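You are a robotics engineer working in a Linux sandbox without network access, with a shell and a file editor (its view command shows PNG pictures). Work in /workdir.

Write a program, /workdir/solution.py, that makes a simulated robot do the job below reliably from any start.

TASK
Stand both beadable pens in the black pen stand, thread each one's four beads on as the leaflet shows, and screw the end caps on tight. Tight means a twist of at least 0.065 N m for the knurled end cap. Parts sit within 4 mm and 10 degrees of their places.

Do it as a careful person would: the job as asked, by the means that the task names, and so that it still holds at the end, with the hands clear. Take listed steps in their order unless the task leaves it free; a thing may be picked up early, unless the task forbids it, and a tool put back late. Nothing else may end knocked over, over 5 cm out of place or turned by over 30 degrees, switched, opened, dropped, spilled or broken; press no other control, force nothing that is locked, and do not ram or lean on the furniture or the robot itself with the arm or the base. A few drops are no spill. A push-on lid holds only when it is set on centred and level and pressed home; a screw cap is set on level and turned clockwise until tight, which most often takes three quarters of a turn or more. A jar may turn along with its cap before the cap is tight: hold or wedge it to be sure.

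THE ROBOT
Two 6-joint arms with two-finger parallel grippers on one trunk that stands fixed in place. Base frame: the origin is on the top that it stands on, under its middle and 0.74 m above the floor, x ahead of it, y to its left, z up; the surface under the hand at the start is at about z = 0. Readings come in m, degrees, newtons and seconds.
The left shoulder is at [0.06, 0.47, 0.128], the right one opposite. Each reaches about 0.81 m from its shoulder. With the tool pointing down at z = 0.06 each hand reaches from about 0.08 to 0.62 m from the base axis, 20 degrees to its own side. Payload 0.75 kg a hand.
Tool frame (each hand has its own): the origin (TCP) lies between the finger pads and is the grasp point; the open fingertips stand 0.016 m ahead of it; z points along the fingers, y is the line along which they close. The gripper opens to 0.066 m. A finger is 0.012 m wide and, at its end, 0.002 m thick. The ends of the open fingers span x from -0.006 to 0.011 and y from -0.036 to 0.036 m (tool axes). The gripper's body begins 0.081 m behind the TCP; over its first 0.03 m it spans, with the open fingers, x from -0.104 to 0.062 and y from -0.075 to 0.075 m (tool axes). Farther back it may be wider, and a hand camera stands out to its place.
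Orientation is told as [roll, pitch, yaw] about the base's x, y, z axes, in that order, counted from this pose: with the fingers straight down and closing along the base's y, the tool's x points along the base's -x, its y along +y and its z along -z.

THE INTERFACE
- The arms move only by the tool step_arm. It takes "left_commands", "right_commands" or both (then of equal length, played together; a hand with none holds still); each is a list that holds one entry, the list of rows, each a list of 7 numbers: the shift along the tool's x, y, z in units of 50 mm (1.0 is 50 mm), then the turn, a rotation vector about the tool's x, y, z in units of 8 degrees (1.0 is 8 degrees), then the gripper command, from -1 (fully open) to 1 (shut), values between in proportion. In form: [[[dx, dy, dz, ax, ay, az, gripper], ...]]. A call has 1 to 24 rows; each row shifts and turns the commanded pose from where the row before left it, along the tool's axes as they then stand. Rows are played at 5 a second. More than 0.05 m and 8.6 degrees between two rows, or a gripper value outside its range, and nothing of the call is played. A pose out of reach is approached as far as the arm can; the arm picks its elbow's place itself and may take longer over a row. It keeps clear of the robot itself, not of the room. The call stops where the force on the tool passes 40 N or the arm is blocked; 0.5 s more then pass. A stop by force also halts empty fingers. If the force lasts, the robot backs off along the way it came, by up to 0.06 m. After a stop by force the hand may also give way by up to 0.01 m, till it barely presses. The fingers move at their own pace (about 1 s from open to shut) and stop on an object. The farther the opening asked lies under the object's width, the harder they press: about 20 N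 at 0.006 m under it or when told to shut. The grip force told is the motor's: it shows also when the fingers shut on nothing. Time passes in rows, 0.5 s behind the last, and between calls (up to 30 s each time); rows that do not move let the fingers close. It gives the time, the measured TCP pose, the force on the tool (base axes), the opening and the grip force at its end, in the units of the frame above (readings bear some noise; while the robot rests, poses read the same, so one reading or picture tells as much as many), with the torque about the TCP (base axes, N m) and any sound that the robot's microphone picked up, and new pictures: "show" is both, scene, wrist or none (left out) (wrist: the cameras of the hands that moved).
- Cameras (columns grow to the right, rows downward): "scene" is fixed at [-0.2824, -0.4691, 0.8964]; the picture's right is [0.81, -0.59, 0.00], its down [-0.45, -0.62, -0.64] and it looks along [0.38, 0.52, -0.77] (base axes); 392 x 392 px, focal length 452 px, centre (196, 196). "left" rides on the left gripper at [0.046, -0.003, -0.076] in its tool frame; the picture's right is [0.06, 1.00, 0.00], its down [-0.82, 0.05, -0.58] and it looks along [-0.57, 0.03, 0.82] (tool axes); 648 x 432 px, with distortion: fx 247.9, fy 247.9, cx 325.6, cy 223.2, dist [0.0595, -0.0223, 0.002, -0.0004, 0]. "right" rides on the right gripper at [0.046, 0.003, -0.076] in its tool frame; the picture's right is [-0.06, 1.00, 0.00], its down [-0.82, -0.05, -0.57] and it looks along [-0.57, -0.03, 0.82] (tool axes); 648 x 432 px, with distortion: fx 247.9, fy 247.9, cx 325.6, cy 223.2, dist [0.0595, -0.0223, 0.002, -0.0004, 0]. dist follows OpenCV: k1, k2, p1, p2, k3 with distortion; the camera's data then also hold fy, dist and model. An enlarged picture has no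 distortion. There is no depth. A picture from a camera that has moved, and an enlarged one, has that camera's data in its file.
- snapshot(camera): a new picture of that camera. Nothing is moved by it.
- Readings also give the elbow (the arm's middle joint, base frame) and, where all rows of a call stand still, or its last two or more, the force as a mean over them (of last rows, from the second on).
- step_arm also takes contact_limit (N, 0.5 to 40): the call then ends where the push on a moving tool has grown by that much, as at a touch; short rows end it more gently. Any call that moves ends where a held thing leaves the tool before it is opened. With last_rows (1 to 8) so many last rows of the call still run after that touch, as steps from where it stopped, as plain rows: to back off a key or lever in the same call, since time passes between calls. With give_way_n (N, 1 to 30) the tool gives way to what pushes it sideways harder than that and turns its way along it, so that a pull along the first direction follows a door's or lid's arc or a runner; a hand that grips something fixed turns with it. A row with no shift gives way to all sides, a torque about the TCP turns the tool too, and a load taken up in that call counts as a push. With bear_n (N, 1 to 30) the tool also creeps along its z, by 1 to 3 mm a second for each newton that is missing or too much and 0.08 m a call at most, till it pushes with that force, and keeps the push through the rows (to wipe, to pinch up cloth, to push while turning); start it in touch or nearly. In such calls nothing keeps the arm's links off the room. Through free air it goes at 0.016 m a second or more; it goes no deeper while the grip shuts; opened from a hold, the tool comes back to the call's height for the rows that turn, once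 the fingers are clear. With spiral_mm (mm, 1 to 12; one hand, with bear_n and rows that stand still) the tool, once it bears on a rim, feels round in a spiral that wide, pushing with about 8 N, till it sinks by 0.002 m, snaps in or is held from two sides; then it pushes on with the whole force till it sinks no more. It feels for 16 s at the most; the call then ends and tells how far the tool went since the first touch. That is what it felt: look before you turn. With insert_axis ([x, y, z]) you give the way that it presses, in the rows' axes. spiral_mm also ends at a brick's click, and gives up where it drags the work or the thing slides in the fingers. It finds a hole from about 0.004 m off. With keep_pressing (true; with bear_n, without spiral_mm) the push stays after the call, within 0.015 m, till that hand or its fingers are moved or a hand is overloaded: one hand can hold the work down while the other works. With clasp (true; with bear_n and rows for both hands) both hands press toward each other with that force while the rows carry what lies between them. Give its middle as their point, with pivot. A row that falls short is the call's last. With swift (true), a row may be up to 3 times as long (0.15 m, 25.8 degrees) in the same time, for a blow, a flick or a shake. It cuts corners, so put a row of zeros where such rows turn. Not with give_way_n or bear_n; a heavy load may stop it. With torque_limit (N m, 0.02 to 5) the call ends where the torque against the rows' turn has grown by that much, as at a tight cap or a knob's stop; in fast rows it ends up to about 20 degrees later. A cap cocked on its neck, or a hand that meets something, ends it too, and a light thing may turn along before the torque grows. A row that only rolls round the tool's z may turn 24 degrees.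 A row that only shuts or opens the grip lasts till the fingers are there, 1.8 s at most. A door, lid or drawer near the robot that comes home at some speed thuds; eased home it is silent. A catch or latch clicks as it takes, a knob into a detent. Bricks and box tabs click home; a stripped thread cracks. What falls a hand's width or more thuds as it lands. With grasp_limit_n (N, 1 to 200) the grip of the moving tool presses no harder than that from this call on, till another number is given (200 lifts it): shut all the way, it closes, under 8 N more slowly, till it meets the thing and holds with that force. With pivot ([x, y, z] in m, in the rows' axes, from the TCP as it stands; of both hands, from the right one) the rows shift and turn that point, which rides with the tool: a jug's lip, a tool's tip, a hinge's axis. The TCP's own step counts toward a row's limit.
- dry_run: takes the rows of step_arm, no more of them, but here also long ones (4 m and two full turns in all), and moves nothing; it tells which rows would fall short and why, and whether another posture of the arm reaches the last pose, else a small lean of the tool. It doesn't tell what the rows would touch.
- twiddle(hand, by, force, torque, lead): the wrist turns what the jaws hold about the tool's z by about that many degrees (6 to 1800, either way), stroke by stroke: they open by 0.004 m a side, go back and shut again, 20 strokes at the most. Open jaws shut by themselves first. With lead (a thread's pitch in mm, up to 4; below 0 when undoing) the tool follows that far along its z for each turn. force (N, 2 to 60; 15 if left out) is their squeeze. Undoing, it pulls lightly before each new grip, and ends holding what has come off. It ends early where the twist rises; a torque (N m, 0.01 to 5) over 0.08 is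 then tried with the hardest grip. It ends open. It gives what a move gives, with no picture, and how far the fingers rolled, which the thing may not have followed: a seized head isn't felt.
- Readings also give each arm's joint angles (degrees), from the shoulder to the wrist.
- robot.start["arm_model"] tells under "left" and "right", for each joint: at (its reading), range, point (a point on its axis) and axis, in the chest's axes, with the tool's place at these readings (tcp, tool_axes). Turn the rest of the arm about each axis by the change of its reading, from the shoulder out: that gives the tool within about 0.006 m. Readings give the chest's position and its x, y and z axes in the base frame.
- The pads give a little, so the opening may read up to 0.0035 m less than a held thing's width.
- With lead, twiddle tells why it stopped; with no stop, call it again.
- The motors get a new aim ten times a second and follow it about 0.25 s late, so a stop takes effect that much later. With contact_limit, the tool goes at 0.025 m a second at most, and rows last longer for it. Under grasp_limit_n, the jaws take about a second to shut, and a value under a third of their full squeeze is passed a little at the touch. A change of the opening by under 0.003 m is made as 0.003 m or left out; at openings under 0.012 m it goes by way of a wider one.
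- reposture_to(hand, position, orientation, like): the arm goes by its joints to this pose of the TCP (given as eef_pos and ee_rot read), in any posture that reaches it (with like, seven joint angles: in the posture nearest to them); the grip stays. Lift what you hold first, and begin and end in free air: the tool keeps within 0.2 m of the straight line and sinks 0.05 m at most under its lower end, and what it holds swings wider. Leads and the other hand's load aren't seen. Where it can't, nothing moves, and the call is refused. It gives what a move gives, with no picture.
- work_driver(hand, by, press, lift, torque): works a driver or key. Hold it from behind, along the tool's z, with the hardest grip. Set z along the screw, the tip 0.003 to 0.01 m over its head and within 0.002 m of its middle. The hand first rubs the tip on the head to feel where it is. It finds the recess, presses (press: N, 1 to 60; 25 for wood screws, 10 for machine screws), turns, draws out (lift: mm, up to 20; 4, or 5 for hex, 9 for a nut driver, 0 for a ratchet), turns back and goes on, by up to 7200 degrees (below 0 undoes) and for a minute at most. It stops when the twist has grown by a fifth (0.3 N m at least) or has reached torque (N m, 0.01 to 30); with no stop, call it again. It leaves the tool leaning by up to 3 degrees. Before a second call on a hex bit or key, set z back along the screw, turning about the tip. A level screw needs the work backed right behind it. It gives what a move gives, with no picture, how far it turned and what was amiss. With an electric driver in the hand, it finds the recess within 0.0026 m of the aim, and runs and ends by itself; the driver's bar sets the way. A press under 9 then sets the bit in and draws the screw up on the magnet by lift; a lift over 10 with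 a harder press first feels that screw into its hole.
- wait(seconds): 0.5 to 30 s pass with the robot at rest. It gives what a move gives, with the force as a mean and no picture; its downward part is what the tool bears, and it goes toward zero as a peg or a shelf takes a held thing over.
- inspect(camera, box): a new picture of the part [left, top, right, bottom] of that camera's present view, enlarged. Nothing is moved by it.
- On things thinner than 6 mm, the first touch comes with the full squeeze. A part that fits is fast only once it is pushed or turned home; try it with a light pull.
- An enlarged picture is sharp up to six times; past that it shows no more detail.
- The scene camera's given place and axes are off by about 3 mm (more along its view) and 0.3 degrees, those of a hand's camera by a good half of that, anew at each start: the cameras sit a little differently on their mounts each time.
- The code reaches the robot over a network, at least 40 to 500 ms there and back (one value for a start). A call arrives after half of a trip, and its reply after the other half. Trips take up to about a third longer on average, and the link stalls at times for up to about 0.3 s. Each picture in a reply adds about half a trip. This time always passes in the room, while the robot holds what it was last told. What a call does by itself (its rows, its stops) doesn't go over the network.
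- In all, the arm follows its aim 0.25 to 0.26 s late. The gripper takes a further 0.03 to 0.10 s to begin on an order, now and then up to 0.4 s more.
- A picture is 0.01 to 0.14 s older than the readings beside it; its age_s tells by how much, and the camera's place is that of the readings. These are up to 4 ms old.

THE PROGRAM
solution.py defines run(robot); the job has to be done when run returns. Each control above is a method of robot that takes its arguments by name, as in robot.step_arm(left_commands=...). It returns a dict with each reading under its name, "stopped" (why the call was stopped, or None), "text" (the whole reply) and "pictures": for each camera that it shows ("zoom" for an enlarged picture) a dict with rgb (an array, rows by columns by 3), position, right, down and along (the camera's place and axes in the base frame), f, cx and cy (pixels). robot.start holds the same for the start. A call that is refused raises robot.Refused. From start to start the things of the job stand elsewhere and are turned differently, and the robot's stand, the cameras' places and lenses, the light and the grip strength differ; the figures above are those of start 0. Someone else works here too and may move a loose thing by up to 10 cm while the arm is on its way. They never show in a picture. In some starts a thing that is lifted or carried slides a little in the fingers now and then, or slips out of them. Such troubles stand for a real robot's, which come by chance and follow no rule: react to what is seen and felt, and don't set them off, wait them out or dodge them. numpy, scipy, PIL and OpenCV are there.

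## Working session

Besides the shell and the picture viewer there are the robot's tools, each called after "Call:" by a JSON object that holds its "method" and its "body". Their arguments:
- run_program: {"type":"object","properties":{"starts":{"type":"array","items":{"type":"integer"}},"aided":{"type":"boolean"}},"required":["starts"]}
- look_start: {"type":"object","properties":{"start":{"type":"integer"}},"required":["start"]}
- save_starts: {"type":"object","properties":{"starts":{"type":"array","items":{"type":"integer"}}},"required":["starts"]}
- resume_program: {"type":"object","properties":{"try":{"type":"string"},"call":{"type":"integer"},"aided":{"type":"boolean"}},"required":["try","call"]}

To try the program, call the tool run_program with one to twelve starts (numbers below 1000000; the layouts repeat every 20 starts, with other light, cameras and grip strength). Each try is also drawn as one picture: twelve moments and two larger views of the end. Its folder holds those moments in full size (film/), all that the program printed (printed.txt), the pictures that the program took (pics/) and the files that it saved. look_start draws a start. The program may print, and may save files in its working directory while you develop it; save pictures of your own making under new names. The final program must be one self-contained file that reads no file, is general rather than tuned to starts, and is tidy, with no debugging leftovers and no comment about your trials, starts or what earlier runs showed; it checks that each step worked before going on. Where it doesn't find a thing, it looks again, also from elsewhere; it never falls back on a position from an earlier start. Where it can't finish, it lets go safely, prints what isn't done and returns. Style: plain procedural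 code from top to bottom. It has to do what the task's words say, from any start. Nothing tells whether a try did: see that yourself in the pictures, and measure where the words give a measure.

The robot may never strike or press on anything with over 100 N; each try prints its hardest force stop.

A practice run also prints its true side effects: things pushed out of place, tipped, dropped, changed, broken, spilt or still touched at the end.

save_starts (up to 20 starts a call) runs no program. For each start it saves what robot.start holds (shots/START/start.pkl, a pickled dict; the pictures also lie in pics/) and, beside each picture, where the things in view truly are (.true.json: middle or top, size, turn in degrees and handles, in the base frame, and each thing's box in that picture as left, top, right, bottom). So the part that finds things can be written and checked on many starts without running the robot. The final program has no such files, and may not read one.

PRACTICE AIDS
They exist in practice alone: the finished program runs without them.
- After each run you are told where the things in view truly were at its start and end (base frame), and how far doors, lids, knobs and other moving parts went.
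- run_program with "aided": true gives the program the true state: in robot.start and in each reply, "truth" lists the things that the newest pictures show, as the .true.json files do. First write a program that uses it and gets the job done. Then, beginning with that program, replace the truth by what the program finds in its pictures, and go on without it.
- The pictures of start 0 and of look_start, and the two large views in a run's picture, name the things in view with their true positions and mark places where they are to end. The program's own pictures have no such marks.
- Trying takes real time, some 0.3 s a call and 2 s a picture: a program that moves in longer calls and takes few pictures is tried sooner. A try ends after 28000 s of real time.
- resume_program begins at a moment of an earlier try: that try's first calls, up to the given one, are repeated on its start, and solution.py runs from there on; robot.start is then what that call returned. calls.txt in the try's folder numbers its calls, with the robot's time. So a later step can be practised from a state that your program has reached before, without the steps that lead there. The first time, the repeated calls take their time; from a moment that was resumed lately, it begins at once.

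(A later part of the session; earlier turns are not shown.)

```bash
cd /workdir/dev; cat src/50_find.py
```

```text
# Finding things. Colours are given as their shares of red, green and blue.

COLOURS = [("red", 0.65, 0.17), ("green", 0.24, 0.5), ("blue", 0.18, 0.27), ("purple", 0.36, 0.2), ("yellow", 0.51, 0.38),
           ("yellow", 0.41, 0.39), ("white", 0.34, 0.34), ("white", 0.42, 0.34), ("pink", 0.46, 0.245), ("teal", 0.17, 0.43)]
FORMS = {"red": "round", "green": "round", "blue": "round", "purple": "round", "yellow": "faceted", "white": "faceted",
         "gold": "spacer", "silver": "spacer", "cap": "cap"}
LEAST_MATCH = {"round": 52, "faceted": 75, "spacer": 52, "cap": 56}
HALF_HEIGHT = {"round": 8 * MM, "faceted": 7 * MM, "spacer": 4 * MM, "cap": 7 * MM}
BARREL, BARREL_TOP, ROD_TIP, PEN_POINT = 18 * MM, 33 * MM, 96 * MM, -40 * MM


def colour_shares(arm, rgb):
    balanced = (rgb + 1.0) / np.median(arm["greys"], 0)
    return balanced / balanced.sum(-1, keepdims=True)


def colour_index(arm, rgb):
    return norm(colour_shares(arm, rgb)[..., None, :] - np.array([[r, g, 1 - r - g] for _, r, g in COLOURS])).argmin(-1)


def middle_tone(view, pixels):
    """The median colour at these pixels, without those that glare."""
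    rgb = sample(view["rgb"], pixels).reshape(-1, 3)
    true_to_life = rgb.max(1) < 245
    return np.median(rgb[true_to_life] if true_to_life.mean() > 0.1 else rgb, 0)


def colour_at(view, point, radius):
    """The name of the colour that shows round a point."""
    steps = np.linspace(-0.75, 0.75, 15) * radius * pixels_per_metre(view, point)
    return COLOURS[colour_index(view["arm"], middle_tone(view, project(view, point) + np.stack(np.meshgrid(steps, steps), -1)))][0]


def on_near_end(view, pose, form, radii):
    """The pixels of circles on the end of a part that faces the camera."""
    height = np.sign((view["camera"][0] - pose[0]) @ pose[1][:, 2]) * HALF_HEIGHT[form] / MM
    return project(view, spread(pose, np.array([ring(radius, height, 16) for radius in radii])))


def name_of(view, form, pose):
    """The name of the part of this form that shows at a pose. A spacer's colour is truest round its hole."""
    if form == "spacer":
        shares = colour_shares(view["arm"], middle_tone(view, on_near_end(view, pose, form, (2.8, 3.1, 4.2, 5.2))))
        note("metal", shares)
        return "gold" if shares[2] < 0.19 else "silver"
    colour = colour_at(view, pose[0], 6 * MM)
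    return "cap" if form == "cap" and colour == "white" else colour


def stack_height(pen):
    return BARREL_TOP + sum(2 * HALF_HEIGHT[part["form"]] for part in pen["stack"])


def shape_of(thing):
    if thing["form"] != "pen":
        return SHAPES[thing["form"]]
    shape, height = SHAPES["pen"][:2], BARREL_TOP
    for part in thing["stack"]:
        body = lathe([(0.96 * r, h) for r, h in FACETED], (5.2,)) if part["form"] == "faceted" else SHAPES[part["form"]][0]
        shape = shape + [lifted(body, height + HALF_HEIGHT[part["form"]])]
        height += 2 * HALF_HEIGHT[part["form"]]
    if height < ROD_TIP:
        shape = shape + [lathe([(2, height / MM), (2, 95), (1, 96)])]
    return shape + ([] if thing["sunk"] else PEN_FOOT)


def lowest(thing, R):
    """How far the thing, so turned, reaches below its origin."""
    return -min((part["corners"] @ R[2]).min() for part in shape_of(thing))


def settled(world, view, part, pose):
    """The pose moved along the line of sight to where the part rests on what is under it."""
    eye = view["camera"][0]
    point = pose[0]
    for _ in range(2):
        height = floor_under(world, point) + lowest(part, pose[1])
        point = eye + (pose[0] - eye) * (height - eye[2]) / (pose[0][2] - eye[2])
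    return point, pose[1]


def roundness(image, seen):
    """How much a picture of the table, in cells of 1 mm, looks like the outline of a part round each cell."""
    ways, steps = edge_ways(image, 16) * seen, np.arange(-10, 11)
    offsets, support = steps + 1j * steps[:, None], []
    for quarter in range(4):
        radial = np.exp(2j * np.angle(offsets))
        arcs = radial * (np.abs(np.abs(offsets) - 7.5) < 2.5) * np.maximum((radial * 1j ** quarter).real, 0) ** 2
        arcs /= np.abs(arcs).sum()
        support.append(cv2.filter2D(ways.real, -1, arcs.real) + cv2.filter2D(ways.imag, -1, arcs.imag))
    return cv2.GaussianBlur(np.sort(support, 0)[:2].mean(0) * seen, (0, 0), 1)


def past_boxes(view, boxes):
    """The view with these boxes marked as hiding."""
    hidden = view["hidden"].copy()
    for middle, R, half, rounding in boxes:
        corners = spread((middle, R), np.vstack([rectangle(2000, 2000, z) for z in (-1000, 1000)]) * half)
        if ((corners - view["camera"][0]) @ view["camera"][1][:, 2]).max() > 0.05:
            blot(view, hidden, corners, 0.8 * rounding)
    return {**view, "hidden": hidden}


def spots_in(world, view, centre):
    """The places round a centre, on the table or on top of the stand and the blocks, where a part may lie."""
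    image, spots = cv2.GaussianBlur(view["rgb"].astype(np.float32), (0, 0), 0.7), []
    view = past_boxes(view, fixtures(world) + [box for pen in world["pens"] for box in boxes_of(pen)])
    for level, covered in ((0.011, past_boxes(view, floors(world)[3:])), (0.056, view)):
        grid = table_grid(centre, (0.44, 0.44), MM, level)
        pixels = project(view, grid)
        scores = roundness(sample(image, pixels), in_sight(covered, pixels))
        peaks = (scores == cv2.dilate(scores, np.ones((15, 15)))) & (scores > 0.12)
        spots += [(score, spot) for score, spot in zip(scores[peaks], grid[peaks]) if abs(floor_under(world, spot) - level) < 0.02]
    return [spot for _, spot in sorted(spots, key=lambda spot: -spot[0])]


def weigh(view, point):
    """For each form that has the colour at a point: how well it matches with each axis, and the poses of those.
    Parts mostly lie on an end, and caps also on their side."""
    patch, colour, weighed = patch_of(view, point), colour_at(view, point, 6 * MM), {}
    forms = {"white": ["faceted", "spacer", "cap"], "yellow": ["faceted", "spacer"]}.get(colour, ["round"])
    for form in forms if patch["seen"].mean() > 0.6 and colour in FORMS else []:
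        scores, poses = match_shape(patch, form, AXES)
        weighed[form] = scores + 8 * (AXES[:, 2] > 0.999) + 8 * (AXES[:, 2] < 0.01) * (form == "cap") - LEAST_MATCH[form], poses
    return weighed


def survey(robot, world, centre, lean):
    """Looks at the table round a centre, from the side that lean points to, and notes the parts that are new.
    Gives the view of the whole, or None."""
    arm = employ(robot, world, nearer_arm(world, centre))
    if not go_and_face(robot, world, arm, centre, 0.32, lambda way, q: 4 * norm(way - unit(Z + lean))):
        return None
    whole = look(robot, arm, centre, 0.16)
    for spot in spots_in(world, whole, centre)[:12]:
        if all(norm(part["pose"][0] - spot) > 13 * MM for part in world["parts"]):
            view = look(robot, arm, spot, 0.02)
            found = [(scores.max(), form, poses[scores.argmax()]) for form, (scores, poses) in weigh(view, spot).items()]
            score, form, pose = max(found, key=lambda option: option[0], default=(-99, None, None))
            note("spot", spot, form and name_of(view, form, pose), score)
            if score > -8:
                part = {"name": name_of(view, form, pose), "form": form, "sure": False, "failures": [], "places": []}
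                world["parts"].append({**part, "pose": settled(world, view, part, pose)})
    return whole


def examine(robot, world, part):
    """Looks at a part from near by, from as many sides as it takes to be sure of its name and its axis."""
    arm = employ(robot, world, nearer_arm(world, part["pose"][0]))
    totals, ways, misses = {}, [], 0

    def dislike(way, q):
        return 4 * (1 - abs(way @ part["pose"][1][:, 2])) + sum(3 * max(1 - norm(way - other) / 0.6, 0) for other in ways)

    while len(ways) < 5 and misses < 2 and go_and_face(robot, world, arm, part["pose"][0], 0.16, dislike):
        view = look(robot, arm, part["pose"][0], 0.02)
        ways.append(unit(view["camera"][0] - part["pose"][0]))
        weighed = weigh(view, part["pose"][0])
        note("examine", part["name"], part["pose"], {n: s.max() for n, (s, p) in weighed.items()})
        if all(scores.max() < 0 for scores, _ in weighed.values()):
            misses += 1
            continue
        totals = {form: totals.get(form, 0) + scores for form, (scores, _) in weighed.items()}
        form = max(totals, key=lambda form: totals[form].max())
        best = totals[form].argmax()
        point, R = fit([view], SHAPES[form], weighed[form][1][best], [2 * MM] * 3 + [0.03] * 3, 0.8 * MM)[0]
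        part.update(name=name_of(view, form, (point, R)), form=form, pose=(point, R if best else turn_between(R[:, 2], Z) @ R))
        facing = ways[-1] @ R[:, 2]
        rivals = [totals[other] for other in totals if other != form] + [totals[form][np.abs(AXES @ AXES[best]) < np.cos(rad(30))]]
        if totals[form][best] - max(rival.max() for rival in rivals) > 10 and (abs(facing) > 0.45 or form in ("round", "faceted")):
            middle, round_it = np.median(sample(view["rgb"], on_near_end(view, (point, R), form, (1.2, 4.6))), (1, 2))
            if form == "cap" and (middle < 0.55 * round_it) == (facing > 0):
                part["pose"] = point, part["pose"][1] @ DOWN
            part["sure"] = True
            note("examined", part["name"], part["pose"], middle / round_it)
            return
    forget(world, part)


def forget(world, part):
    world["parts"] = [other for other in world["parts"] if other is not part]


def search_points(world, near):
    """Places to survey, and from which side: first round a point, then all over the table, then from other sides."""
    grid = [np.array([x, y, 0]) for x in (0.05, 0.2, 0.35) for y in np.arange(-0.45, 0.46, 0.18)]
    grid += [np.array([0.5, y, 0]) for y in (-0.45, -0.3, 0.3, 0.45)]
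    points = [near * [1, 1, 0]] + sorted(grid, key=lambda point: norm(point - near))
    leans = [-0.35 * X, 0.35 * Y, -0.35 * Y, 0.3 * X]
    return ([(point, leans[k % 3]) for k, point in enumerate(points[:7])] + [(point, leans[k % 3 + 1]) for k, point in enumerate(points)] +
            [(point, leans[(k + 1) % 3]) for k, point in enumerate(points[7:])])


def locate(robot, world, name, near):
    """The loose part of that name that is nearest to a point, after as much looking as it takes; or None."""
    for place in [None, *search_points(world, near)]:
        if place:
            survey(robot, world, *place)
        alike = [part for part in world["parts"] if (part["form"] == "round") == (FORMS[name] == "round")]
        alike = [part for part in alike if part["name"] == name or part["form"] != "round"]
        for part in sorted(alike, key=lambda part: (part["name"] != name, norm(part["pose"][0] - near))):
            if not part["sure"]:
                examine(robot, world, part)
            if part["sure"] and part["name"] == name:
                return part
    return None


def sight_part(view, part, pose, spread_of_axis, least=0.7):
    """The part's exact pose near an expected one whose axis may be off by so many degrees; None if it isn't there."""
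    axis = pose[1][:, 2]
    axes = AXES[AXES[:, 2] >= np.cos(rad(spread_of_axis)) - 1e-6] @ turn_between(Z, axis).T
    scores, poses = match_shape(patch_of(view, pose[0]), part["form"], axes)
    guess = poses[(scores - 40 * (1 - axes @ axis)).argmax()]
    doubt = [2 * MM] * 3 + [rad(1 + spread_of_axis / 8)] * 3
    found, share, _ = fit([view], shape_of(part), guess, doubt, 0.8 * MM)
    note("sight", part["name"], pose, found, scores.max(), share, name_of(view, part["form"], found))
    there = scores.max() > least * LEAST_MATCH[part["form"]] and name_of(view, part["form"], found) == part["name"]
    return found if there else None


def pen_points(pose, low=0.0, high=ROD_TIP):
    return spread(pose, np.outer([low, high], Z))


def sight_pen(views, pen, pose, lean):
    """The pen's exact pose near an expected one that may lean wrong by so many degrees, with the share of its edges
    that was found."""
    leans = [turn(rad([a, b, 0])) for a in range(-12, 13, 3) for b in range(-12, 13, 3) if np.hypot(a, b) <= lean]
    guesses = [holding(Z * BARREL, spread(pose, Z * BARREL), pose[1] @ R) for R in leans]
    found = seek(views, shape_of(pen), guesses, (7, 7, 2) if pen["sunk"] else (5, 5, 5), [1.5 * MM] * 3 + [rad(1.5 + lean / 6)] * 3)
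    note("pen", pen["name"], len(views), shape_of(pen), *found, pose)
    return found


def sight_stand(world, views, guess):
    """Sets the stand's pose if it shows near a guess; tells whether it does."""
    guesses = [compose(guess, level_pose(0, 0, 0, rad(yaw))) for yaw in np.arange(-4.5, 5, 1.5)]
    pose, share = seek(views, STAND, guesses, (7, 7, 0), [2 * MM, 2 * MM, MM, 0.003, 0.003, 0.02])
    note("stand", 0, share, pose)
    if share > 0.45:
        world["stand"] = level_pose(*pose[0][:2], 0, turn_of(pose[1])[2])
        for pen in world["pens"]:
            if pen["seated"]:
                pen["pose"] = seat_of(world, pen)
    return share > 0.45


def find_stand(world, views, centre, extent):
    guess, score = find_rectangle(views, (0.056, 0.14), 0.048, centre, extent, rad(np.arange(-60, 61, 3)))
    return score > 0.4 and sight_stand(world, views, guess)


def seat_of(world, pen):
    return compose(world["stand"], (np.array([0, pen["hole"], 0.048]), np.eye(3)))


def refind_stand(robot, world, arm):
    """Looks for the stand anew, from three sides."""
    middle = np.mean([board[0] for board in world["boards"].values()], 0)
    centre, views = world["stand"][0] if world["stand"] else middle, []
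    for lean in (-0.3 * X, 0.3 * Y, -0.3 * Y):
        if go_and_face(robot, world, arm, centre + Z * 0.15, 0.22, lambda way, q: 4 * norm(way - unit(Z + lean))):
            views.append(past_load(look(robot, arm)))
    return bool(views) and find_stand(world, views, centre, (0.3, 0.3))


def holes(world):
    """The poses of a pen that stands in one of the holes."""
    blocks = [compose(board, level_pose(0.058, 0, 0.05, 0)) for board in world["boards"].values()]
    return blocks + [seat_of(world, pen) for pen in world["pens"]]


def pen_views(robot, world, arm, middle, radius, count):
    """Slanting views of all that is within a radius of a point, each from another side."""
    views = []

    def dislike(way, q):
        return 4 * way[2] + sum(3 * max(1 - norm(way - unit(view["camera"][0] - middle)) / 0.9, 0) for view in views)

    while len(views) < count and go_and_face(robot, world, arm, middle, 0.12 + radius, dislike):
        views.append(past_load(look(robot, arm, middle, radius)))
    return views


def colour_mask(view, name):
    """1 where the view shows patches of that colour."""
    index = colour_index(view["arm"], cv2.GaussianBlur(view["rgb"].astype(np.float32), (0, 0), 1))
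    mask = np.array([colour == name for colour, _, _ in COLOURS])[index] & (view["hidden"] == 0)
    return cv2.morphologyEx(mask.astype(np.uint8), cv2.MORPH_OPEN, np.ones((3, 3)))


def pen_guesses(world, views, pen, point):
    """The poses that a pen near a point may have, going by where the views show its colour: in a hole, or either way
    along that streak. Each comes with whether it is in a hole."""
    cells = (np.mgrid[-22:23, -22:23, :35].reshape(3, -1).T * 3 * MM + point * [1, 1, 0]).reshape(45, -1, 3)
    masks = [cv2.dilate(colour_mask(view, pen["name"]), np.ones((5, 5))) for view in views]
    votes = sum(sample(mask, project(view, cells)) for view, mask in zip(views, masks))
    counts = [np.sum(votes >= least) for least in (3, 2)]
    if not views or counts[1] < 40:
        return []
    cells = cells[votes >= (3 if counts[0] >= 40 else 2)]
    cells = cells[norm(cells - np.median(cells, 0)) < 0.05]
    middle = cells.mean(0)
    axis = np.linalg.svd(cells - middle, full_matrices=False)[2][0]
    guesses = [(hole, True) for hole in holes(world) if norm(spread(hole, Z * BARREL) - middle) < 0.02]
    for way in [axis, -axis] + [Z] * bool(middle[2] > 0.05):
        top = np.percentile((cells - middle) @ way, 99)
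        guesses.append(((middle + way * (top - BARREL_TOP), turn_between(Z, way)), False))
    return guesses


def examine_pen(robot, world, arm, pen, point):
    """Looks for the pen round a point, from three sides, and sets its pose; tells whether it is there."""
    hole = min(holes(world), key=lambda hole: norm((hole[0] - point)[:2]))
    pen["pose"] = hole if norm((hole[0] - point)[:2]) < 0.035 else level_pose(*point[:2], floor_under(world, point), 0)
    views = pen_views(robot, world, employ(robot, world, arm), spread(pen["pose"], Z * 0.035), 0.1, 3)
    pen.update(pose=None, seated=False, sure=False)
    for guess, sunk in pen_guesses(world, views, pen, point):
        pen["sunk"] = sunk
        pose, share = sight_pen(views, pen, guess, 0 if sunk else 12)
        if share > 0.55 and not sunk:
            pose, share = max((fit(views, shape_of(pen), compose(pose, level_pose(0, 0, 0, roll)), [MM] * 3 + [0.05] * 3, 1.2 * MM)[:2]
                               for roll in rad(np.arange(0, 90, 10))), key=lambda option: option[1])
        note("found pen", pen["name"], guess, pose, share, sunk)
        if share > 0.55:
            pen.update(pose=pose, sure=True, seated=sunk and norm(pose[0] - seat_of(world, pen)[0]) < 0.01)
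            body = stacked(boxes_of(pen))
            world["parts"] = [part for part in world["parts"] if gaps(np.r_[part["pose"][0], 0][None], body).min() > 0]
            break
    return pen["sure"]


def pen_spots(world, view, pen):
    """The places on the table where a view shows patches that have the pen's colour and about its size."""
    mask = colour_mask(past_boxes(view, fixtures(world)), pen["name"])
    _, _, sizes, middles = cv2.connectedComponentsWithStats(cv2.morphologyEx(mask, cv2.MORPH_CLOSE, np.ones((11, 11))))
    eye, R = view["camera"]
    rays = np.c_[(middles[1:] - view["centre"]) / view["f"], np.ones(len(middles) - 1)] @ R.T
    spots = eye + rays * (0.02 - eye[2]) / np.minimum(rays[:, 2:], -0.1)
    areas = sizes[1:, 4] * (norm(spots - eye) / view["f"] / MM) ** 2
    return [spots[k] for k in np.argsort(-areas) if 90 < areas[k] < 1600][:2]


def locate_pen(robot, world, pen, near):
    """The pen, after as much looking as it takes; or None."""
    if pen["sure"] or (pen["pose"] is not None and examine_pen(robot, world, nearer_arm(world, near), pen, pen["pose"][0])):
        return pen
    for place in search_points(world, near):
        view = survey(robot, world, *place)
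        for spot in pen_spots(world, view, pen) if view else []:
            if examine_pen(robot, world, nearer_arm(world, spot), pen, spot):
                return pen
    return None
```

```bash
cd /workdir/dev; cat src/60_handle.py src/70_mount.py
```

```text
# Taking things and setting them down. The fingers always close level and, where they can, across the thing's axis.
# A held thing's lean is the tool's pitch at which its axis would stand upright.

HOLDS = {"round": (3, 0, 10), "faceted": (3, 0, 11), "spacer": (3, 0, 14), "cap": (0.5, 0, 11), "pen": (3, 0, 8)}
SQUEEZE = 15
PITCHES = np.arange(-50, 41, 10)
YAWS = np.arange(0, 360, 15)


def middle_of(thing, pose):
    return spread(pose, Z * BARREL * (thing["form"] == "pen"))


def right_way_up(thing, in_hand):
    """Beads go on either way up, so their axis is taken to point toward the wrist."""
    flip = thing["form"] not in ("cap", "pen") and in_hand[1][:, 2] @ [-0.2, 0, 1] > 0
    return in_hand[0], in_hand[1] @ DOWN if flip else in_hand[1]


def lean_and_skew(in_hand):
    axis = in_hand[1][:, 2]
    return deg(np.arctan2(axis[0], -axis[2])), deg(np.arcsin(min(abs(axis[1]), 1)))


def tilt_cost(thing, tilt):
    """How much work is left with a thing that is set down at this tilt."""
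    if thing["form"] == "pen":
        return abs(tilt - 90) / 5
    return min(tilt if thing["form"] == "cap" else min(tilt, 180 - tilt), 60 + abs(tilt - 90)) / 20


def approach(thing, pose):
    """The poses by which the tool comes to a thing; to a standing pen it comes from above its rod."""
    back = shifted(pose, pose[1][:, 2] * -0.035)
    stands = thing["form"] == "pen" and thing["pose"] is not None and thing["pose"][1][2, 2] > 0.9
    return [shifted(back, Z * 0.065)] * bool(stands) + [back, shifted(pose, pose[1][:, 2] * -0.012), pose]


def setbacks(thing, arm, R):
    """How often this arm, turned about like this, has failed with the thing."""
    return sum(name == arm["name"] and norm(turn_of(R @ other.T)) < rad(22) for name, other in thing["failures"])


def fitting_in(arm, thing, pose, boxes):
    """How awkward it is to have the open fingers round a thing, with the pose and the opening that it takes."""
    best = np.inf, pose, None
    for extra, opening in ((0, 0.032), (0.6, 0.025)):
        for higher in (0, 1.5, 3.5):
            at = shifted(pose, Z * higher * MM)
            if extra + higher / 4 < best[0]:
                awkward = trouble(arm, [shifted(at, Z * 0.04), *approach(thing, at)], hand_balls(opening), boxes)
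                best = min(best, (extra + higher / 4 + awkward, at, opening), key=lambda option: option[0])
    return best


def choose_grasp(world, thing, pen):
    """The easiest way to take a thing and get on with it: the arm, the tool's pose and the opening; or None."""
    form, axis, options = thing["form"], thing["pose"][1][:, 2], []
    for arm in world["arms"]:
        for yaw in YAWS + deg(np.arctan2(axis[1], axis[0])):
            for pitch in PITCHES:
                pose = holding(np.multiply(HOLDS[form], MM), middle_of(thing, thing["pose"]), tool_turn(yaw, pitch))
                in_hand = right_way_up(thing, compose(inverse(pose), thing["pose"]))
                lean, skew = lean_and_skew(in_hand)
                if form == "pen" and (skew > 18 or 12 < lean < 38 or abs(lean) > 120):
                    continue
                left = np.cos(rad(skew)) * np.cos(rad(lean - np.clip(lean, -45, 40)))
                detour = 4 + (0 if form == "pen" else tilt_cost(thing, deg(np.arccos(left))))
                cost = strain(arm, joints_for(arm, pose)) + (pitch / 45) ** 2 + min(skew, 30) / 20 + 0.2 * arm["parked"]
                cost += setbacks(thing, arm, pose[1]) + 4 * (18 < skew < 72 and form != "round")
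                options.append((cost + (0 if can_mount(thing, in_hand) else detour), cost, detour, arm, pose, in_hand))
    best, boxes, onward = (np.inf, None), obstacles(world, thing), {}
    for least, cost, detour, arm, pose, in_hand in sorted(options, key=lambda option: option[0]):
        if least >= best[0]:
            break
        key = arm["name"], *np.round(in_hand[1][:, 0 if form == "pen" else 2:].ravel() * 20)
        if key not in onward:
            onward[key] = choose_mounting(world, arm, thing, in_hand, pen)[0]
        cost += min(onward[key], detour)
        if cost < best[0]:
            awkward, pose, opening = fitting_in(arm, thing, pose, boxes)
            best = min(best, (cost + awkward, (arm, pose, opening)), key=lambda option: option[0])
    note("grasp", thing["name"], best[0], best[1] and (best[1][0]["name"], *best[1][1:]))
    return best[1]


def sight_thing(robot, arm, thing, pose):
    """The exact pose of a pen or part near an expected one, from where the hand is; None if it isn't there.
    In the fingers less of it shows, and it may have turned."""
    held = thing is arm["load"]
    if thing["form"] != "pen":
        return sight_part(look(robot, arm, pose[0], 0.02), thing, pose, *((20, 0.35) if held else (0, 0.7)))
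    view = look(robot, arm, pen_points(pose, PEN_POINT, 0.05 if held else ROD_TIP), 0.016)
    found, share = sight_pen([view], thing, pose, 12 if held else 0)
    return found if share > 0.5 else None


def holds(arm):
    return arm["load"] is not None and arm["width"] > 3 * MM


def sight_load(robot, arm):
    """Sets how the load lies in the fingers; tells whether it was seen there. One picture tells little about depth."""
    load, tool = arm["load"], tool_pose(arm)
    found = sight_thing(robot, arm, load, compose(tool, load["in_hand"])) if holds(arm) else None
    if found:
        point, R = compose(inverse(tool), found)
        ray = unit(middle_of(load, (point, R)) - arm["camera"][0])
        load["in_hand"] = right_way_up(load, (point - 0.5 * ray * ((point - load["in_hand"][0]) @ ray), R))
        note("load", load["name"], load["in_hand"], arm["width"])
    return found is not None


def pick(robot, world, thing, arm, pose, opening):
    """Takes a thing with the tool at a pose, and lifts it; tells whether it did."""
    employ(robot, world, arm)
    set_opening(robot, arm, opening)
    found = not travel(robot, world, arm, approach(thing, pose)[0]) and sight_thing(robot, arm, thing, thing["pose"])
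    if not found:
        return False
    shift = middle_of(thing, found) - middle_of(thing, thing["pose"])
    shift[2] = np.clip(shift[2], -0.5 * MM, 3 * MM)
    *_, near, pose = approach(thing, shifted(pose, shift))
    thing["pose"], hold = found, np.multiply(HOLDS[thing["form"]], MM)
    stopped = move_through(robot, arm, approach(thing, pose)[1:-1])
    if not stopped:
        trim(robot, arm, hold, spread(near, hold), 2 * MM, 3 * MM)
        error = trim(robot, arm, hold, spread(pose, hold), 0.7 * MM if thing["form"] == "cap" else 1.2 * MM, 1.2 * MM)
        stopped = norm(error) > 3.5 * MM
    if not stopped:
        set_opening(robot, arm, 0.0, grasp_limit_n=SQUEEZE)
    note("closed", thing["name"], stopped, arm["width"], compose(inverse(tool_pose(arm)), found))
    if stopped or not 4 * MM < arm["width"] < 21 * MM:
        withdraw(robot, arm, thing, opening)
        return False
    point, R = compose(inverse(tool_pose(arm)), found)
    if lean_and_skew((point, R))[1] < 30 and thing["form"] != "round":
        R = turn_between(R[:, 2], unit(R[:, 2] * [1, 0, 1])) @ R
    point = point - Y * middle_of(thing, (point, R))[1]
    thing.update(in_hand=right_way_up(thing, (point, R)), pose=None, sunk=False)
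    arm["load"] = thing
    slide(robot, arm, shifted(tool_pose(arm), Z * (0.06 if thing["form"] == "pen" else 0.04)))
    sight_load(robot, arm)
    return True


def move_through(robot, arm, poses):
    for pose in poses:
        stopped = slide(robot, arm, pose)
        if stopped:
            return stopped
    return None


def withdraw(robot, arm, thing, opening):
    """Opens the fingers and draws them back the way they came."""
    arm["load"] = None
    set_opening(robot, arm, opening)
    move_through(robot, arm, approach(thing, tool_pose(arm))[-3::-1])


def free_spots(world, arm, pen):
    """Level, free places that this arm and the one by the pen both reach, with how poor each is, best first."""
    spots = table_grid([0.2, -0.04], (0.44, 0.84), 0.02, 0).reshape(-1, 3)
    spots[:, 2] = floor_under(world, spots)
    size = 70 if arm["load"]["form"] == "pen" else 18
    level = np.all([floor_under(world, spots + step) == spots[:, 2] for step in ring(size, 0, 12)], 0) & (spots[:, 2] < 0.02)
    room = gaps(np.c_[spots + Z * 0.01, 0 * spots[:, 0]], obstacles(world))[:, 1 + len(world["boards"]):].min(1) - size * MM
    costs = np.where(level & (room > 0.005), 1.5 * np.maximum(1 - room / 0.04, 0) + 0.4 * (spots[:, 2] == 0), np.inf)
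    for hand in (arm, nearer_arm(world, seat_of(world, pen)[0])):
        costs += (np.maximum(np.abs(norm((spots - hand["base"][0])[:, :2]) - 0.36) - 0.08, 0) / 0.08) ** 2
    costs += 2 * norm(spots - tool_pose(arm)[0])
    chosen = []
    for k in np.argsort(costs):
        if len(chosen) < 8 and costs[k] < np.inf and all(norm(spots[k] - spot) > 0.05 for _, spot in chosen):
            chosen.append((costs[k], spots[k]))
    return chosen


def set_down(robot, world, arm, pen):
    """Puts the load on a free spot, turned so that it is easier to take next time; tells whether it did."""
    thing, options = arm["load"], []
    in_hand, shoulder = thing["in_hand"], nearer_arm(world, seat_of(world, pen)[0])["base"][0]
    pitches = [*PITCHES, np.clip(lean_and_skew(in_hand)[0], -50, 40)]
    for poor, spot in free_spots(world, arm, pen):
        outward = unit((spot - shoulder) * [1, 1, 0])
        poor += sum(norm(spot - other) < 0.06 for other in thing["places"])
        for R in (tool_turn(yaw, pitch) for yaw in YAWS for pitch in pitches):
            turned = R @ in_hand[1]
            cost = poor + tilt_cost(thing, angle_between(turned[:, 2], Z)) + 2 * abs(turned[:, 2] @ outward) + 0.5 * (1 + R[2, 2])
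            target = (spot + Z * (lowest(thing, turned) + 0.8 * MM)) - (middle_of(thing, (0, turned)) * [1, 1, 0])
            options.append((cost, holding(in_hand[0], target, R)))
    best, boxes = (np.inf, None), obstacles(world)
    for cost, pose in sorted(options, key=lambda option: option[0]):
        if cost < best[0] and cost + strain(arm, joints_for(arm, pose)) < best[0]:
            awkward, *way = fitting_in(arm, thing, pose, boxes)
            best = min(best, (cost + awkward, way), key=lambda option: option[0])
    note("set down", thing["name"], best)
    if not best[1]:
        return False
    pose, opening = best[1]
    if travel(robot, world, arm, shifted(pose, Z * 0.03)) or not holds(arm):
        return False
    slide(robot, arm, shifted(pose, Z * 0.01))
    trim(robot, arm, in_hand[0], spread(pose, in_hand[0]), 3 * MM, 1.2 * MM)
    thing["pose"] = compose(tool_pose(arm), in_hand)
    thing["places"].append(thing["pose"][0])
    withdraw(robot, arm, thing, opening)
    return True


# Putting the pens into the stand, and the beads and caps onto the pens

THREAD_PITCH, CAP_TORQUE = 0.7, 0.08
ROD_VIEWS = np.array([[-30, -30, 33], [-30, 30, 33], [0, 0, 33]]) * MM


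def can_mount(thing, in_hand):
    lean, skew = lean_and_skew(in_hand)
    if thing["form"] == "cap":
        return np.hypot(lean, skew) < 7 and norm(in_hand[0][:2]) < 3 * MM
    return abs(lean) < 55 if thing["form"] == "pen" else -16 < lean < 51 and skew < 12


def over_rod(pen, point, R, offset):
    """The tool's pose that has a point of it at an offset from the rod's tip, counted in the tool's level axes."""
    return holding(point, spread(pen["pose"], Z * ROD_TIP) + offset @ [unit(np.cross(Z, R[:, 1])), R[:, 1], Z], R)


def release_height(part, pen):
    """How high on the pen the part's middle is when the fingers leave it."""
    if part["form"] == "cap":
        return ROD_TIP
    return max(stack_height(pen) + HALF_HEIGHT[part["form"]] + 3 * MM, ROD_TIP - 0.014)


def choose_mounting(world, arm, thing, in_hand, pen):
    """How awkward it is to put a thing, so held, in its place, and the tool's rotation for that."""
    if not can_mount(thing, in_hand):
        return np.inf, None
    lean = lean_and_skew(in_hand)[0]
    R = tool_turn(0, lean)
    R = DOWN if thing["form"] == "cap" else turn_between(R @ in_hand[1][:, 2], Z) @ R
    boxes, balls, options = obstacles(world, pen), hand_balls(0.03), []
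    if thing is pen:
        seat = seat_of(world, pen)
        for quarter in range(4):
            pose = compose((seat[0], seat[1] @ turn(Z * quarter * np.pi / 2)), inverse(in_hand))
            options.append([shifted(pose, Z * height) for height in (0.1, 0.05, 0)])
    else:
        for yaw in YAWS:
            offsets = [*ROD_VIEWS, Z * (release_height(thing, pen) - ROD_TIP)]
            options.append([over_rod(pen, in_hand[0], turn(Z * rad(yaw)) @ R, offset) for offset in offsets])
    best = np.inf, None
    for poses in options:
        q = joints_for(arm, poses[-1])
        cost = (lean / 45) ** 2 + 0.2 * (q[5] ** 2 + q[3] ** 2) + 5 * norm((poses[-1][0] - arm["base"][0])[:2]) ** 2 - 0.6
        cost = max(cost, 0) + 0.5 * setbacks(thing, arm, poses[0][1])
        if cost + strain(arm, q) < best[0]:
            best = min(best, (cost + trouble(arm, poses, balls, boxes), poses[0][1]), key=lambda option: option[0])
    return best


def lower(robot, arm, point, R, targets):
    """Takes a point of the tool exactly over the first target, and then down through the others, for as long as
    nothing holds it up. Tells whether it got to the last."""
    if slide(robot, arm, holding(point, targets[0] + Z * 4 * MM, R)):
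        return False
    for number, target in enumerate(targets):
        error = trim(robot, arm, point, target, 2.5 * MM if number else 0.7 * MM, 1.6 * MM)
        note("lower", error, None, arm["width"], arm["reply"][arm["name"] + "_force"])
        if norm(error) > 3.2 * MM or not holds(arm):
            return False
    return True


def rise(robot, arm, height):
    """Lifts the tool straight up to a height."""
    pose = tool_pose(arm)
    return slide(robot, arm, shifted(pose, Z * max(height - pose[0][2], 0)))


def insert_pen(robot, world, arm, pen, R):
    """Stands the held pen in its hole; tells whether it sits there."""
    point = spread(pen["in_hand"], Z * PEN_POINT)
    if travel(robot, world, arm, holding(point, seat_of(world, pen)[0] + Z * 0.025, R)) or not sight_load(robot, arm):
        return False
    view = past_load(look(robot, arm, spread(world["stand"], STAND[0]["corners"]), 0.01))
    if not sight_stand(world, [view], world["stand"]):
        refind_stand(robot, world, arm)
        return False
    seat, point = seat_of(world, pen), spread(pen["in_hand"], Z * PEN_POINT)
    R = min((seat[1] @ turn(Z * k * np.pi / 2) @ pen["in_hand"][1].T for k in range(4)), key=lambda other: norm(turn_of(other @ R.T)))
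    if lower(robot, arm, point, R, [seat[0] + Z * depth * MM for depth in (4, -7, -13, -19)]):
        slide(robot, arm, holding(point, seat[0] - Z * 0.033, R), 0.008)
    held = compose(tool_pose(arm), pen["in_hand"])
    if not holds(arm) or held[0][2] > seat[0][2] + 0.032:
        rise(robot, arm, tool_pose(arm)[0][2] + 0.02)
        return False
    pen["pose"] = held
    set_opening(robot, arm, 0.017)
    take_readings(arm, robot.wait(seconds=0.5))
    withdraw(robot, arm, pen, 0.032)
    return examine_pen(robot, world, arm, pen, seat[0]) and pen["seated"]


def on_pen(robot, world, arm, part, pen):
    """Whether the part shows on top of the pen's stack, from where the hand is or else from the side."""
    pose = spread(pen["pose"], Z * (stack_height(pen) + HALF_HEIGHT[part["form"]])), pen["pose"][1]
    if sight_part(look(robot, arm, pose[0], 0.02), part, pose, 0):
        return True
    return any(sight_part(view, part, pose, 0) for view in pen_views(robot, world, arm, pose[0], 0.05, 3))


def tighten(robot, arm):
    """Turns the held cap on till the twist has risen, and takes the hand off it; tells whether the twist rose."""
    name, tight = arm["name"], False
    for _ in range(4):
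        reply = robot.twiddle(hand=name, by=720, force=SQUEEZE, torque=CAP_TORQUE, lead=THREAD_PITCH)
        note("twiddle", reply["text"])
        tight = "rose to the torque" in reply["text"]
        if tight or reply["stopped"]:
            break
    arm["grip"], arm["load"] = 0.0, None
    rows = [[0, 0, 0, 0, 0, 0, arm["grip"]]] + [[0, 0, -0.3, 0, 0, 0, arm["grip"]]] * 3
    take_readings(arm, robot.step_arm(**{name + "_commands": [rows]}))
    fix_aim(robot, arm)
    return tight


def thread_part(robot, world, arm, pen, R):
    """Puts the held bead or cap on the pen; tells whether it is on."""
    part, views = arm["load"], []
    for offset in ROD_VIEWS:
        goal = over_rod(pen, part["in_hand"][0], R, offset)
        if (slide(robot, arm, goal) if views else travel(robot, world, arm, goal)) or not holds(arm):
            return False
        views.append(past_load(look(robot, arm, pen_points(pen["pose"], stack_height(pen) - 0.015), 0.016)))
    pose, share = sight_pen(views, pen, pen["pose"], 0)
    if share < 0.33:
        refind_stand(robot, world, arm)
        return False
    pen["pose"] = pose
    if not sight_load(robot, arm) or angle_between(R @ part["in_hand"][1][:, 2], Z) > 7:
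        return False
    half, last = HALF_HEIGHT[part["form"]], release_height(part, pen)
    mouth = spread(part["in_hand"], -Z * half)
    heights = [ROD_TIP + depth * MM for depth in (3.5, -3.5, -11) if ROD_TIP + depth * MM > last - half + 2 * MM] + [last - half]
    if not lower(robot, arm, mouth, R, [spread(pose, Z * height) for height in heights]):
        rise(robot, arm, spread(pose, Z * ROD_TIP)[2] + 0.04)
        return False
    if part["form"] == "cap":
        part["tight"] = tighten(robot, arm)
    else:
        arm["load"] = None
        set_opening(robot, arm, 0.03)
        rise(robot, arm, spread(pose, Z * ROD_TIP)[2] + 0.035)
    if not on_pen(robot, world, arm, part, pen):
        forget(world, part)
        return False
    forget(world, part)
    pen["stack"].append(part)
    return True
```

```bash
cd /workdir/dev; cat src/80_run.py harness.py show.py rb.py logs.py
```

```text
# The job, in the leaflet's order

PENS = [("pink", 0.04), ("teal", -0.04)]
STEPS = [("blue", "teal"), ("purple", "pink"), ("yellow", "teal"), ("gold", "pink"), ("silver", "teal"), ("white", "pink"),
         ("green", "teal"), ("red", "pink"), ("cap", "teal"), ("cap", "pink")]
ATTEMPTS = 12


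def mount(robot, world, name, pen):
    """Finds the pen or part of that name and puts it in its place, with whatever that takes; tells whether it did."""
    near = seat_of(world, pen)[0]
    for _ in range(ATTEMPTS):
        thing = locate_pen(robot, world, pen, near) if name == pen["name"] else locate(robot, world, name, near)
        if not thing or thing.get("seated"):
            return bool(thing)
        near, thing["sure"] = thing["pose"][0], False
        choice = choose_grasp(world, thing, pen)
        if not choice:
            continue
        arm, pose, opening = choice
        if not pick(robot, world, thing, arm, pose, opening):
            thing["failures"].append((arm["name"], pose[1]))
            continue
        for _ in range(4):
            R = choose_mounting(world, arm, thing, thing["in_hand"], pen)[1] if holds(arm) else None
            note("mount", name, arm["name"], R, holds(arm))
            if R is None:
                break
            if (insert_pen if thing is pen else thread_part)(robot, world, arm, pen, R):
                return True
            thing["failures"].append((arm["name"], R))
        if holds(arm) and not set_down(robot, world, arm, pen) and holds(arm):
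            return False
        near = tool_pose(arm)[0] if thing["pose"] is None else thing["pose"][0]
        if arm["load"]:
            note("lost", name, near)
            forget(world, thing)
            arm["load"] = None
            set_opening(robot, arm, 0.032)
            take_readings(arm, robot.wait(seconds=2))
    return False


def note_pens(world, views):
    """Notes a pen in each board's block; the one that shows the more pink is the pink one."""
    def pinkness(hole):
        barrel = spread(hole, Z * BARREL)
        colours = [colour_at(view, barrel, 3 * MM) for view in views if in_sight(view, project(view, barrel))]
        return colours.count("pink") - colours.count("teal")

    for (name, hole), pose in zip(PENS, sorted(holes(world), key=pinkness, reverse=True)):
        world["pens"].append({"name": name, "form": "pen", "pose": pose, "hole": hole, "stack": [], "sunk": True,
                              "seated": False, "sure": True, "failures": [], "places": []})


def do_job(robot, world):
    """Gives what is not done, or None."""
    views = calibrate(robot, world)
    if not views:
        return "the boards or the leaflet were not found, so nothing was done"
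    note_pens(world, views)
    middle = np.mean([board[0] for board in world["boards"].values()], 0)
    if not find_stand(world, views, middle, (0.2, 0.2)) and not refind_stand(robot, world, world["arms"][1]):
        return "the pen stand was not found, so nothing was done"
    for board in list(world["boards"].values())[::-1]:
        survey(robot, world, board[0], -0.35 * X)
    pens = {pen["name"]: pen for pen in world["pens"]}
    for name, colour in [(name, name) for name in pens] + STEPS:
        note("step", name, colour)
        if not mount(robot, world, name, pens[colour]):
            return f"the job stopped at the step '{name}' for the {colour} pen"
    loose = [name for name, pen in pens.items() if not pen["stack"][-1]["tight"]]
    return f"the cap of the {' and '.join(loose)} pen is not tight" if loose else None


def run(robot):
    world = {"arms": [new_arm(robot, name) for name in ("left", "right")], "boards": {}, "stand": None, "leaflet": None,
             "pens": [], "parts": [], "sightings": []}
    note("world", world)
    try:
        for arm in world["arms"]:
            fix_aim(robot, arm)
            drive(robot, arm, [raised(arm, arm["q"], 0.32)])
        undone = do_job(robot, world)
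    except robot.Refused as refusal:
        undone = f"the robot refused a call ({refusal}), and the job stopped there"
    for arm in world["arms"]:
        if holds(arm):
            set_down(robot, world, arm, world["pens"][0])
        park(robot, world, arm)
    print(f"Not done: {undone}." if undone else "Both pens are beaded and their caps are tight.")


# ---- development harness ----
import pickle as _pickle, time as _time, copy as _copy
_LOG = []
_W = {}
def _strip(r):
    r = dict(r)
    if 'pictures' in r: r['pictures'] = {k: {a: b for a, b in c.items() if a != 'rgb'} | {'sum': int(c['rgb'][::7, ::7].sum())} for k, c in r['pictures'].items()}
    return r
class _Logged:
    def __init__(s, robot): s._r = robot; s.start = robot.start; s.Refused = robot.Refused; s.last = robot.start; s.truth = {}; _LOG.append(('start', {}, _strip(robot.start), 0.0))
    def __getattr__(s, name):
        def call(**kw):
            r = getattr(s._r, name)(**kw); s.last = r
            _LOG.append((name, kw, _strip(r), _time.process_time())); return r
        return call
def _snapshot():
    w = dict(_W['world'], sightings=[])
    return _pickle.dumps(w)
def note(*a):
    if a[0] == 'world': _W['world'] = a[1]; return
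    if a[0] in ('step', 'mount', 'lost'): _LOG.append(('state', _snapshot(), None, _time.process_time()))
    _LOG.append(('note', _copy.deepcopy(a), None, _time.process_time()))
_run = run
def run(robot):
    np.set_printoptions(precision=2, suppress=True, linewidth=200)
    cv2.setNumThreads(1)
    try: _run(_Logged(robot))
    finally:
        if _W: _LOG.append(('state', _snapshot(), None, _time.process_time()))
        _pickle.dump(_LOG, open('log.pkl', 'wb'))
"""show.py run [first last] [kinds]: the notes of a run, compactly"""
from logs import *
import sys
from scipy.spatial.transform import Rotation
mm=lambda v: '('+' '.join('%.1f'%x for x in np.asarray(v)*1000)+')'
def ax(R): a=R[:,2]; return 't%.0f/az%.0f'%(np.degrees(np.arccos(np.clip(a[2],-1,1))),np.degrees(np.arctan2(a[1],a[0])))
def tool(R):
    M=R@np.diag([-1.,1,-1]); yaw=np.degrees(np.arctan2(-M[0,1],M[1,1])); p=np.degrees(np.arctan2(-M[2,0],M[2,2])); return 'yaw%.0f p%.0f'%(yaw,p)
def inh(h): a=h[1][:,2]; return mm(h[0])+' lean%.0f skew%.0f'%(np.degrees(np.arctan2(a[0],-a[2])),np.degrees(np.arcsin(np.clip(a[1],-1,1))))
def fmt(a):
    k=a[0]
    if k=='spot': return 'spot %s %s %.0f'%(mm(a[1][:2]),a[2],a[3])
    if k=='examine': return 'examine %s %s %s'%(a[1],mm(a[2][0]),{n:round(float(s)) for n,s in a[3].items()})
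    if k=='examined': return 'examined %s %s %s hole %.2f'%(a[1],mm(a[2][0]),ax(a[2][1]),a[3])
    if k=='sight': return 'sight %s moved %s %s->%s score %.0f share %.2f %s'%(a[1],mm(a[3][0]-a[2][0]),ax(a[2][1]),ax(a[3][1]),a[4],a[5],a[6])
    if k=='pen': return 'pen %s n=%d %s %s share %.2f moved %s'%(a[1],a[2],mm(a[4][0]),ax(a[4][1]),a[5],mm(a[4][0]-a[6][0]) if isinstance(a[6],tuple) else '')
    if k=='found pen': return 'found pen %s guess %s %s -> %s %s roll %.0f share %.2f sunk %s'%(a[1],mm(a[2][0]),ax(a[2][1]),mm(a[3][0]),ax(a[3][1]),np.degrees(np.arctan2(a[3][1][1,0],a[3][1][0,0]))%90,a[4],a[5])
    if k=='stand': return 'stand %.2f %.2f %s'%(a[1],a[2],mm(a[3][0]))
    if k=='grasp': return 'grasp %s cost %.2f '%(a[1],a[2])+('%s %s %s open %.0f'%(a[3][0],mm(a[3][1][0]),tool(a[3][1][1]),a[3][2]*1000) if a[3] else 'NONE')
    if k=='load': return 'load %s %s w%.1f'%(a[1],inh(a[2]),a[3]*1000)
    if k=='closed': return 'closed %s %s w%.1f %s'%(a[1],a[2],a[3]*1000,inh(a[4]))
    if k=='settle': return 'settle %s -> %s'%(mm(a[1]),a[2] if isinstance(a[2],str) else mm(a[2]))
    if k=='lower': return 'lower %s %s w%.1f F%s'%(mm(a[1]),a[2],a[3]*1000,a[4])
    if k=='mount': return 'mount %s %s %s holds %s'%(a[1],a[2],None if a[3] is None else tool(a[3]),a[4])
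    if k=='set down': return 'set down %s cost %.2f '%(a[1],a[2][0])+('%s %s'%(mm(a[2][1][0][0]),tool(a[2][1][0][1])) if a[2][1] else 'NONE')
    if k=='hover stand': return 'hover stand %.2f %s %s'%(a[1],mm(a[2][:3]),np.degrees(a[2][3:]))
    if k=='twiddle': return 'twiddle '+' | '.join(l for l in a[1].split('\n') if 'roll' in l or 'twist' in l)[:300]
    if k=='trim': return '   trim %s F%.1f'%(mm(a[1]),a[2])
    if k=='lost': return 'LOST %s %s'%(a[1],mm(a[2]))
    return ' '.join(str(x) for x in a)
if __name__=='__main__':
    L=load(sys.argv[1]); a=sys.argv[2:]; lo,hi=(int(a[0]),int(a[1])) if len(a)>1 and a[0].isdigit() else (0,10**9)
    kinds=a[-1].split(',') if a and not a[-1].isdigit() else None
    clock=0;calls=0
    for i,e in enumerate(L):
        if e[2]: clock=e[2].get('clock',clock); calls+=e[0]!='start'
        if not lo<=i<=hi: continue
        if e[0]=='note' and (not kinds or e[1][0] in kinds or (kinds[0]=='-' and e[1][0] not in kinds)) and not (kinds and kinds[0]=='-' and e[1][0] in kinds): print(i,'c%d t%.0f'%(calls,clock),fmt(e[1]))
        elif e[2] and (e[2].get('stopped') or 'out of reach' in e[2].get('text','')): print(i,'t%.0f'%clock,'STOP',e[0],e[2].get('stopped'))
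    print('cpu %.0f'%L[-1][3],'pictures',sum(e[0]=='inspect' for e in L))
"""rebuild(run): yields (index, note, views since the last note, world) for the notes of a run"""
from lib import *
import lib
lib.note=lambda *a: None
def rebuild(run,kinds,lo=0,hi=10**9):
    L=load(run)
    world=pickle.loads(next(e[1] for e in L if e[0]=='state')); pics=[]; loadnow=None
    arms={a['name']:a for a in world['arms']}; last=L[0][2]
    for i,e in enumerate(L):
        if e[0]=='state':
            world=pickle.loads(e[1]); arms={a['name']:a for a in world['arms']}
        elif e[0]=='note':
            if e[1][0] in kinds and lo<=i<=hi:
                def get(n=1,pics=list(pics),arms=arms):
                    out=[]
                    for cam,r,rd in pics[-n:]:
                        take_readings(arms[cam],rd); out.append(getview(arms[cam],r))
                    return out
                yield i,e[1],get,world
        elif e[0]=='inspect': pics.append((e[1]['camera'],e[2],last))
        elif 'left_eef_pos' in e[2]: last=e[2]
import pickle, glob, numpy as np, cv2, os
np.set_printoptions(precision=2, suppress=True, linewidth=200)
def load(run):
    """log entries with a 'file' for each picture"""
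    d = run if os.path.isdir(run) else '/workdir/runs/' + run
    if os.path.exists(d + '/log2.pkl'): return pickle.load(open(d + '/log2.pkl', 'rb'))
    L = pickle.load(open(d + '/log.pkl', 'rb'))
    files = {int(cv2.imread(f)[::7, ::7].sum()): os.path.abspath(f) for f in sorted(glob.glob(d + '/pics/*.png'))}
    for e in L:
        if e[2]:
            for c in e[2].get('pictures', {}).values(): c['file'] = files.get(c['sum'])
    pickle.dump(L, open(d + '/log2.pkl', 'wb'))
    return L
def filled(r):
    r = dict(r)
    if 'pictures' in r: r['pictures'] = {k: dict(c, rgb=cv2.imread(c['file'])[..., ::-1].copy()) for k, c in r['pictures'].items()}
    return r
def sheet(ims, out='/workdir/tmp/m.png', cols=3, w=None, labels=None):
    if w: ims = [cv2.resize(i, (w, int(i.shape[0] * w / i.shape[1])), interpolation=cv2.INTER_AREA if i.shape[1] > w else cv2.INTER_CUBIC) for i in ims]
    H = max(i.shape[0] for i in ims); W = max(i.shape[1] for i in ims)
    M = np.zeros((H * ((len(ims) + cols - 1) // cols), W * cols, 3), np.uint8)
    for k, i in enumerate(ims):
        i = np.clip(i, 0, 255).astype(np.uint8)
        if i.ndim == 2: i = np.dstack([i] * 3)
        M[k // cols * H:k // cols * H + i.shape[0], k % cols * W:k % cols * W + i.shape[1]] = i
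        if labels:
            for j, line in enumerate(str(labels[k]).split('\n')):
                for th, c in ((2, (0, 0, 0)), (1, (255, 255, 0))): cv2.putText(M, line, (k % cols * W + 2, k // cols * H + 10 + 11 * j), 0, 0.36, c, th, cv2.LINE_AA)
    cv2.imwrite(out, M[..., ::-1])
```

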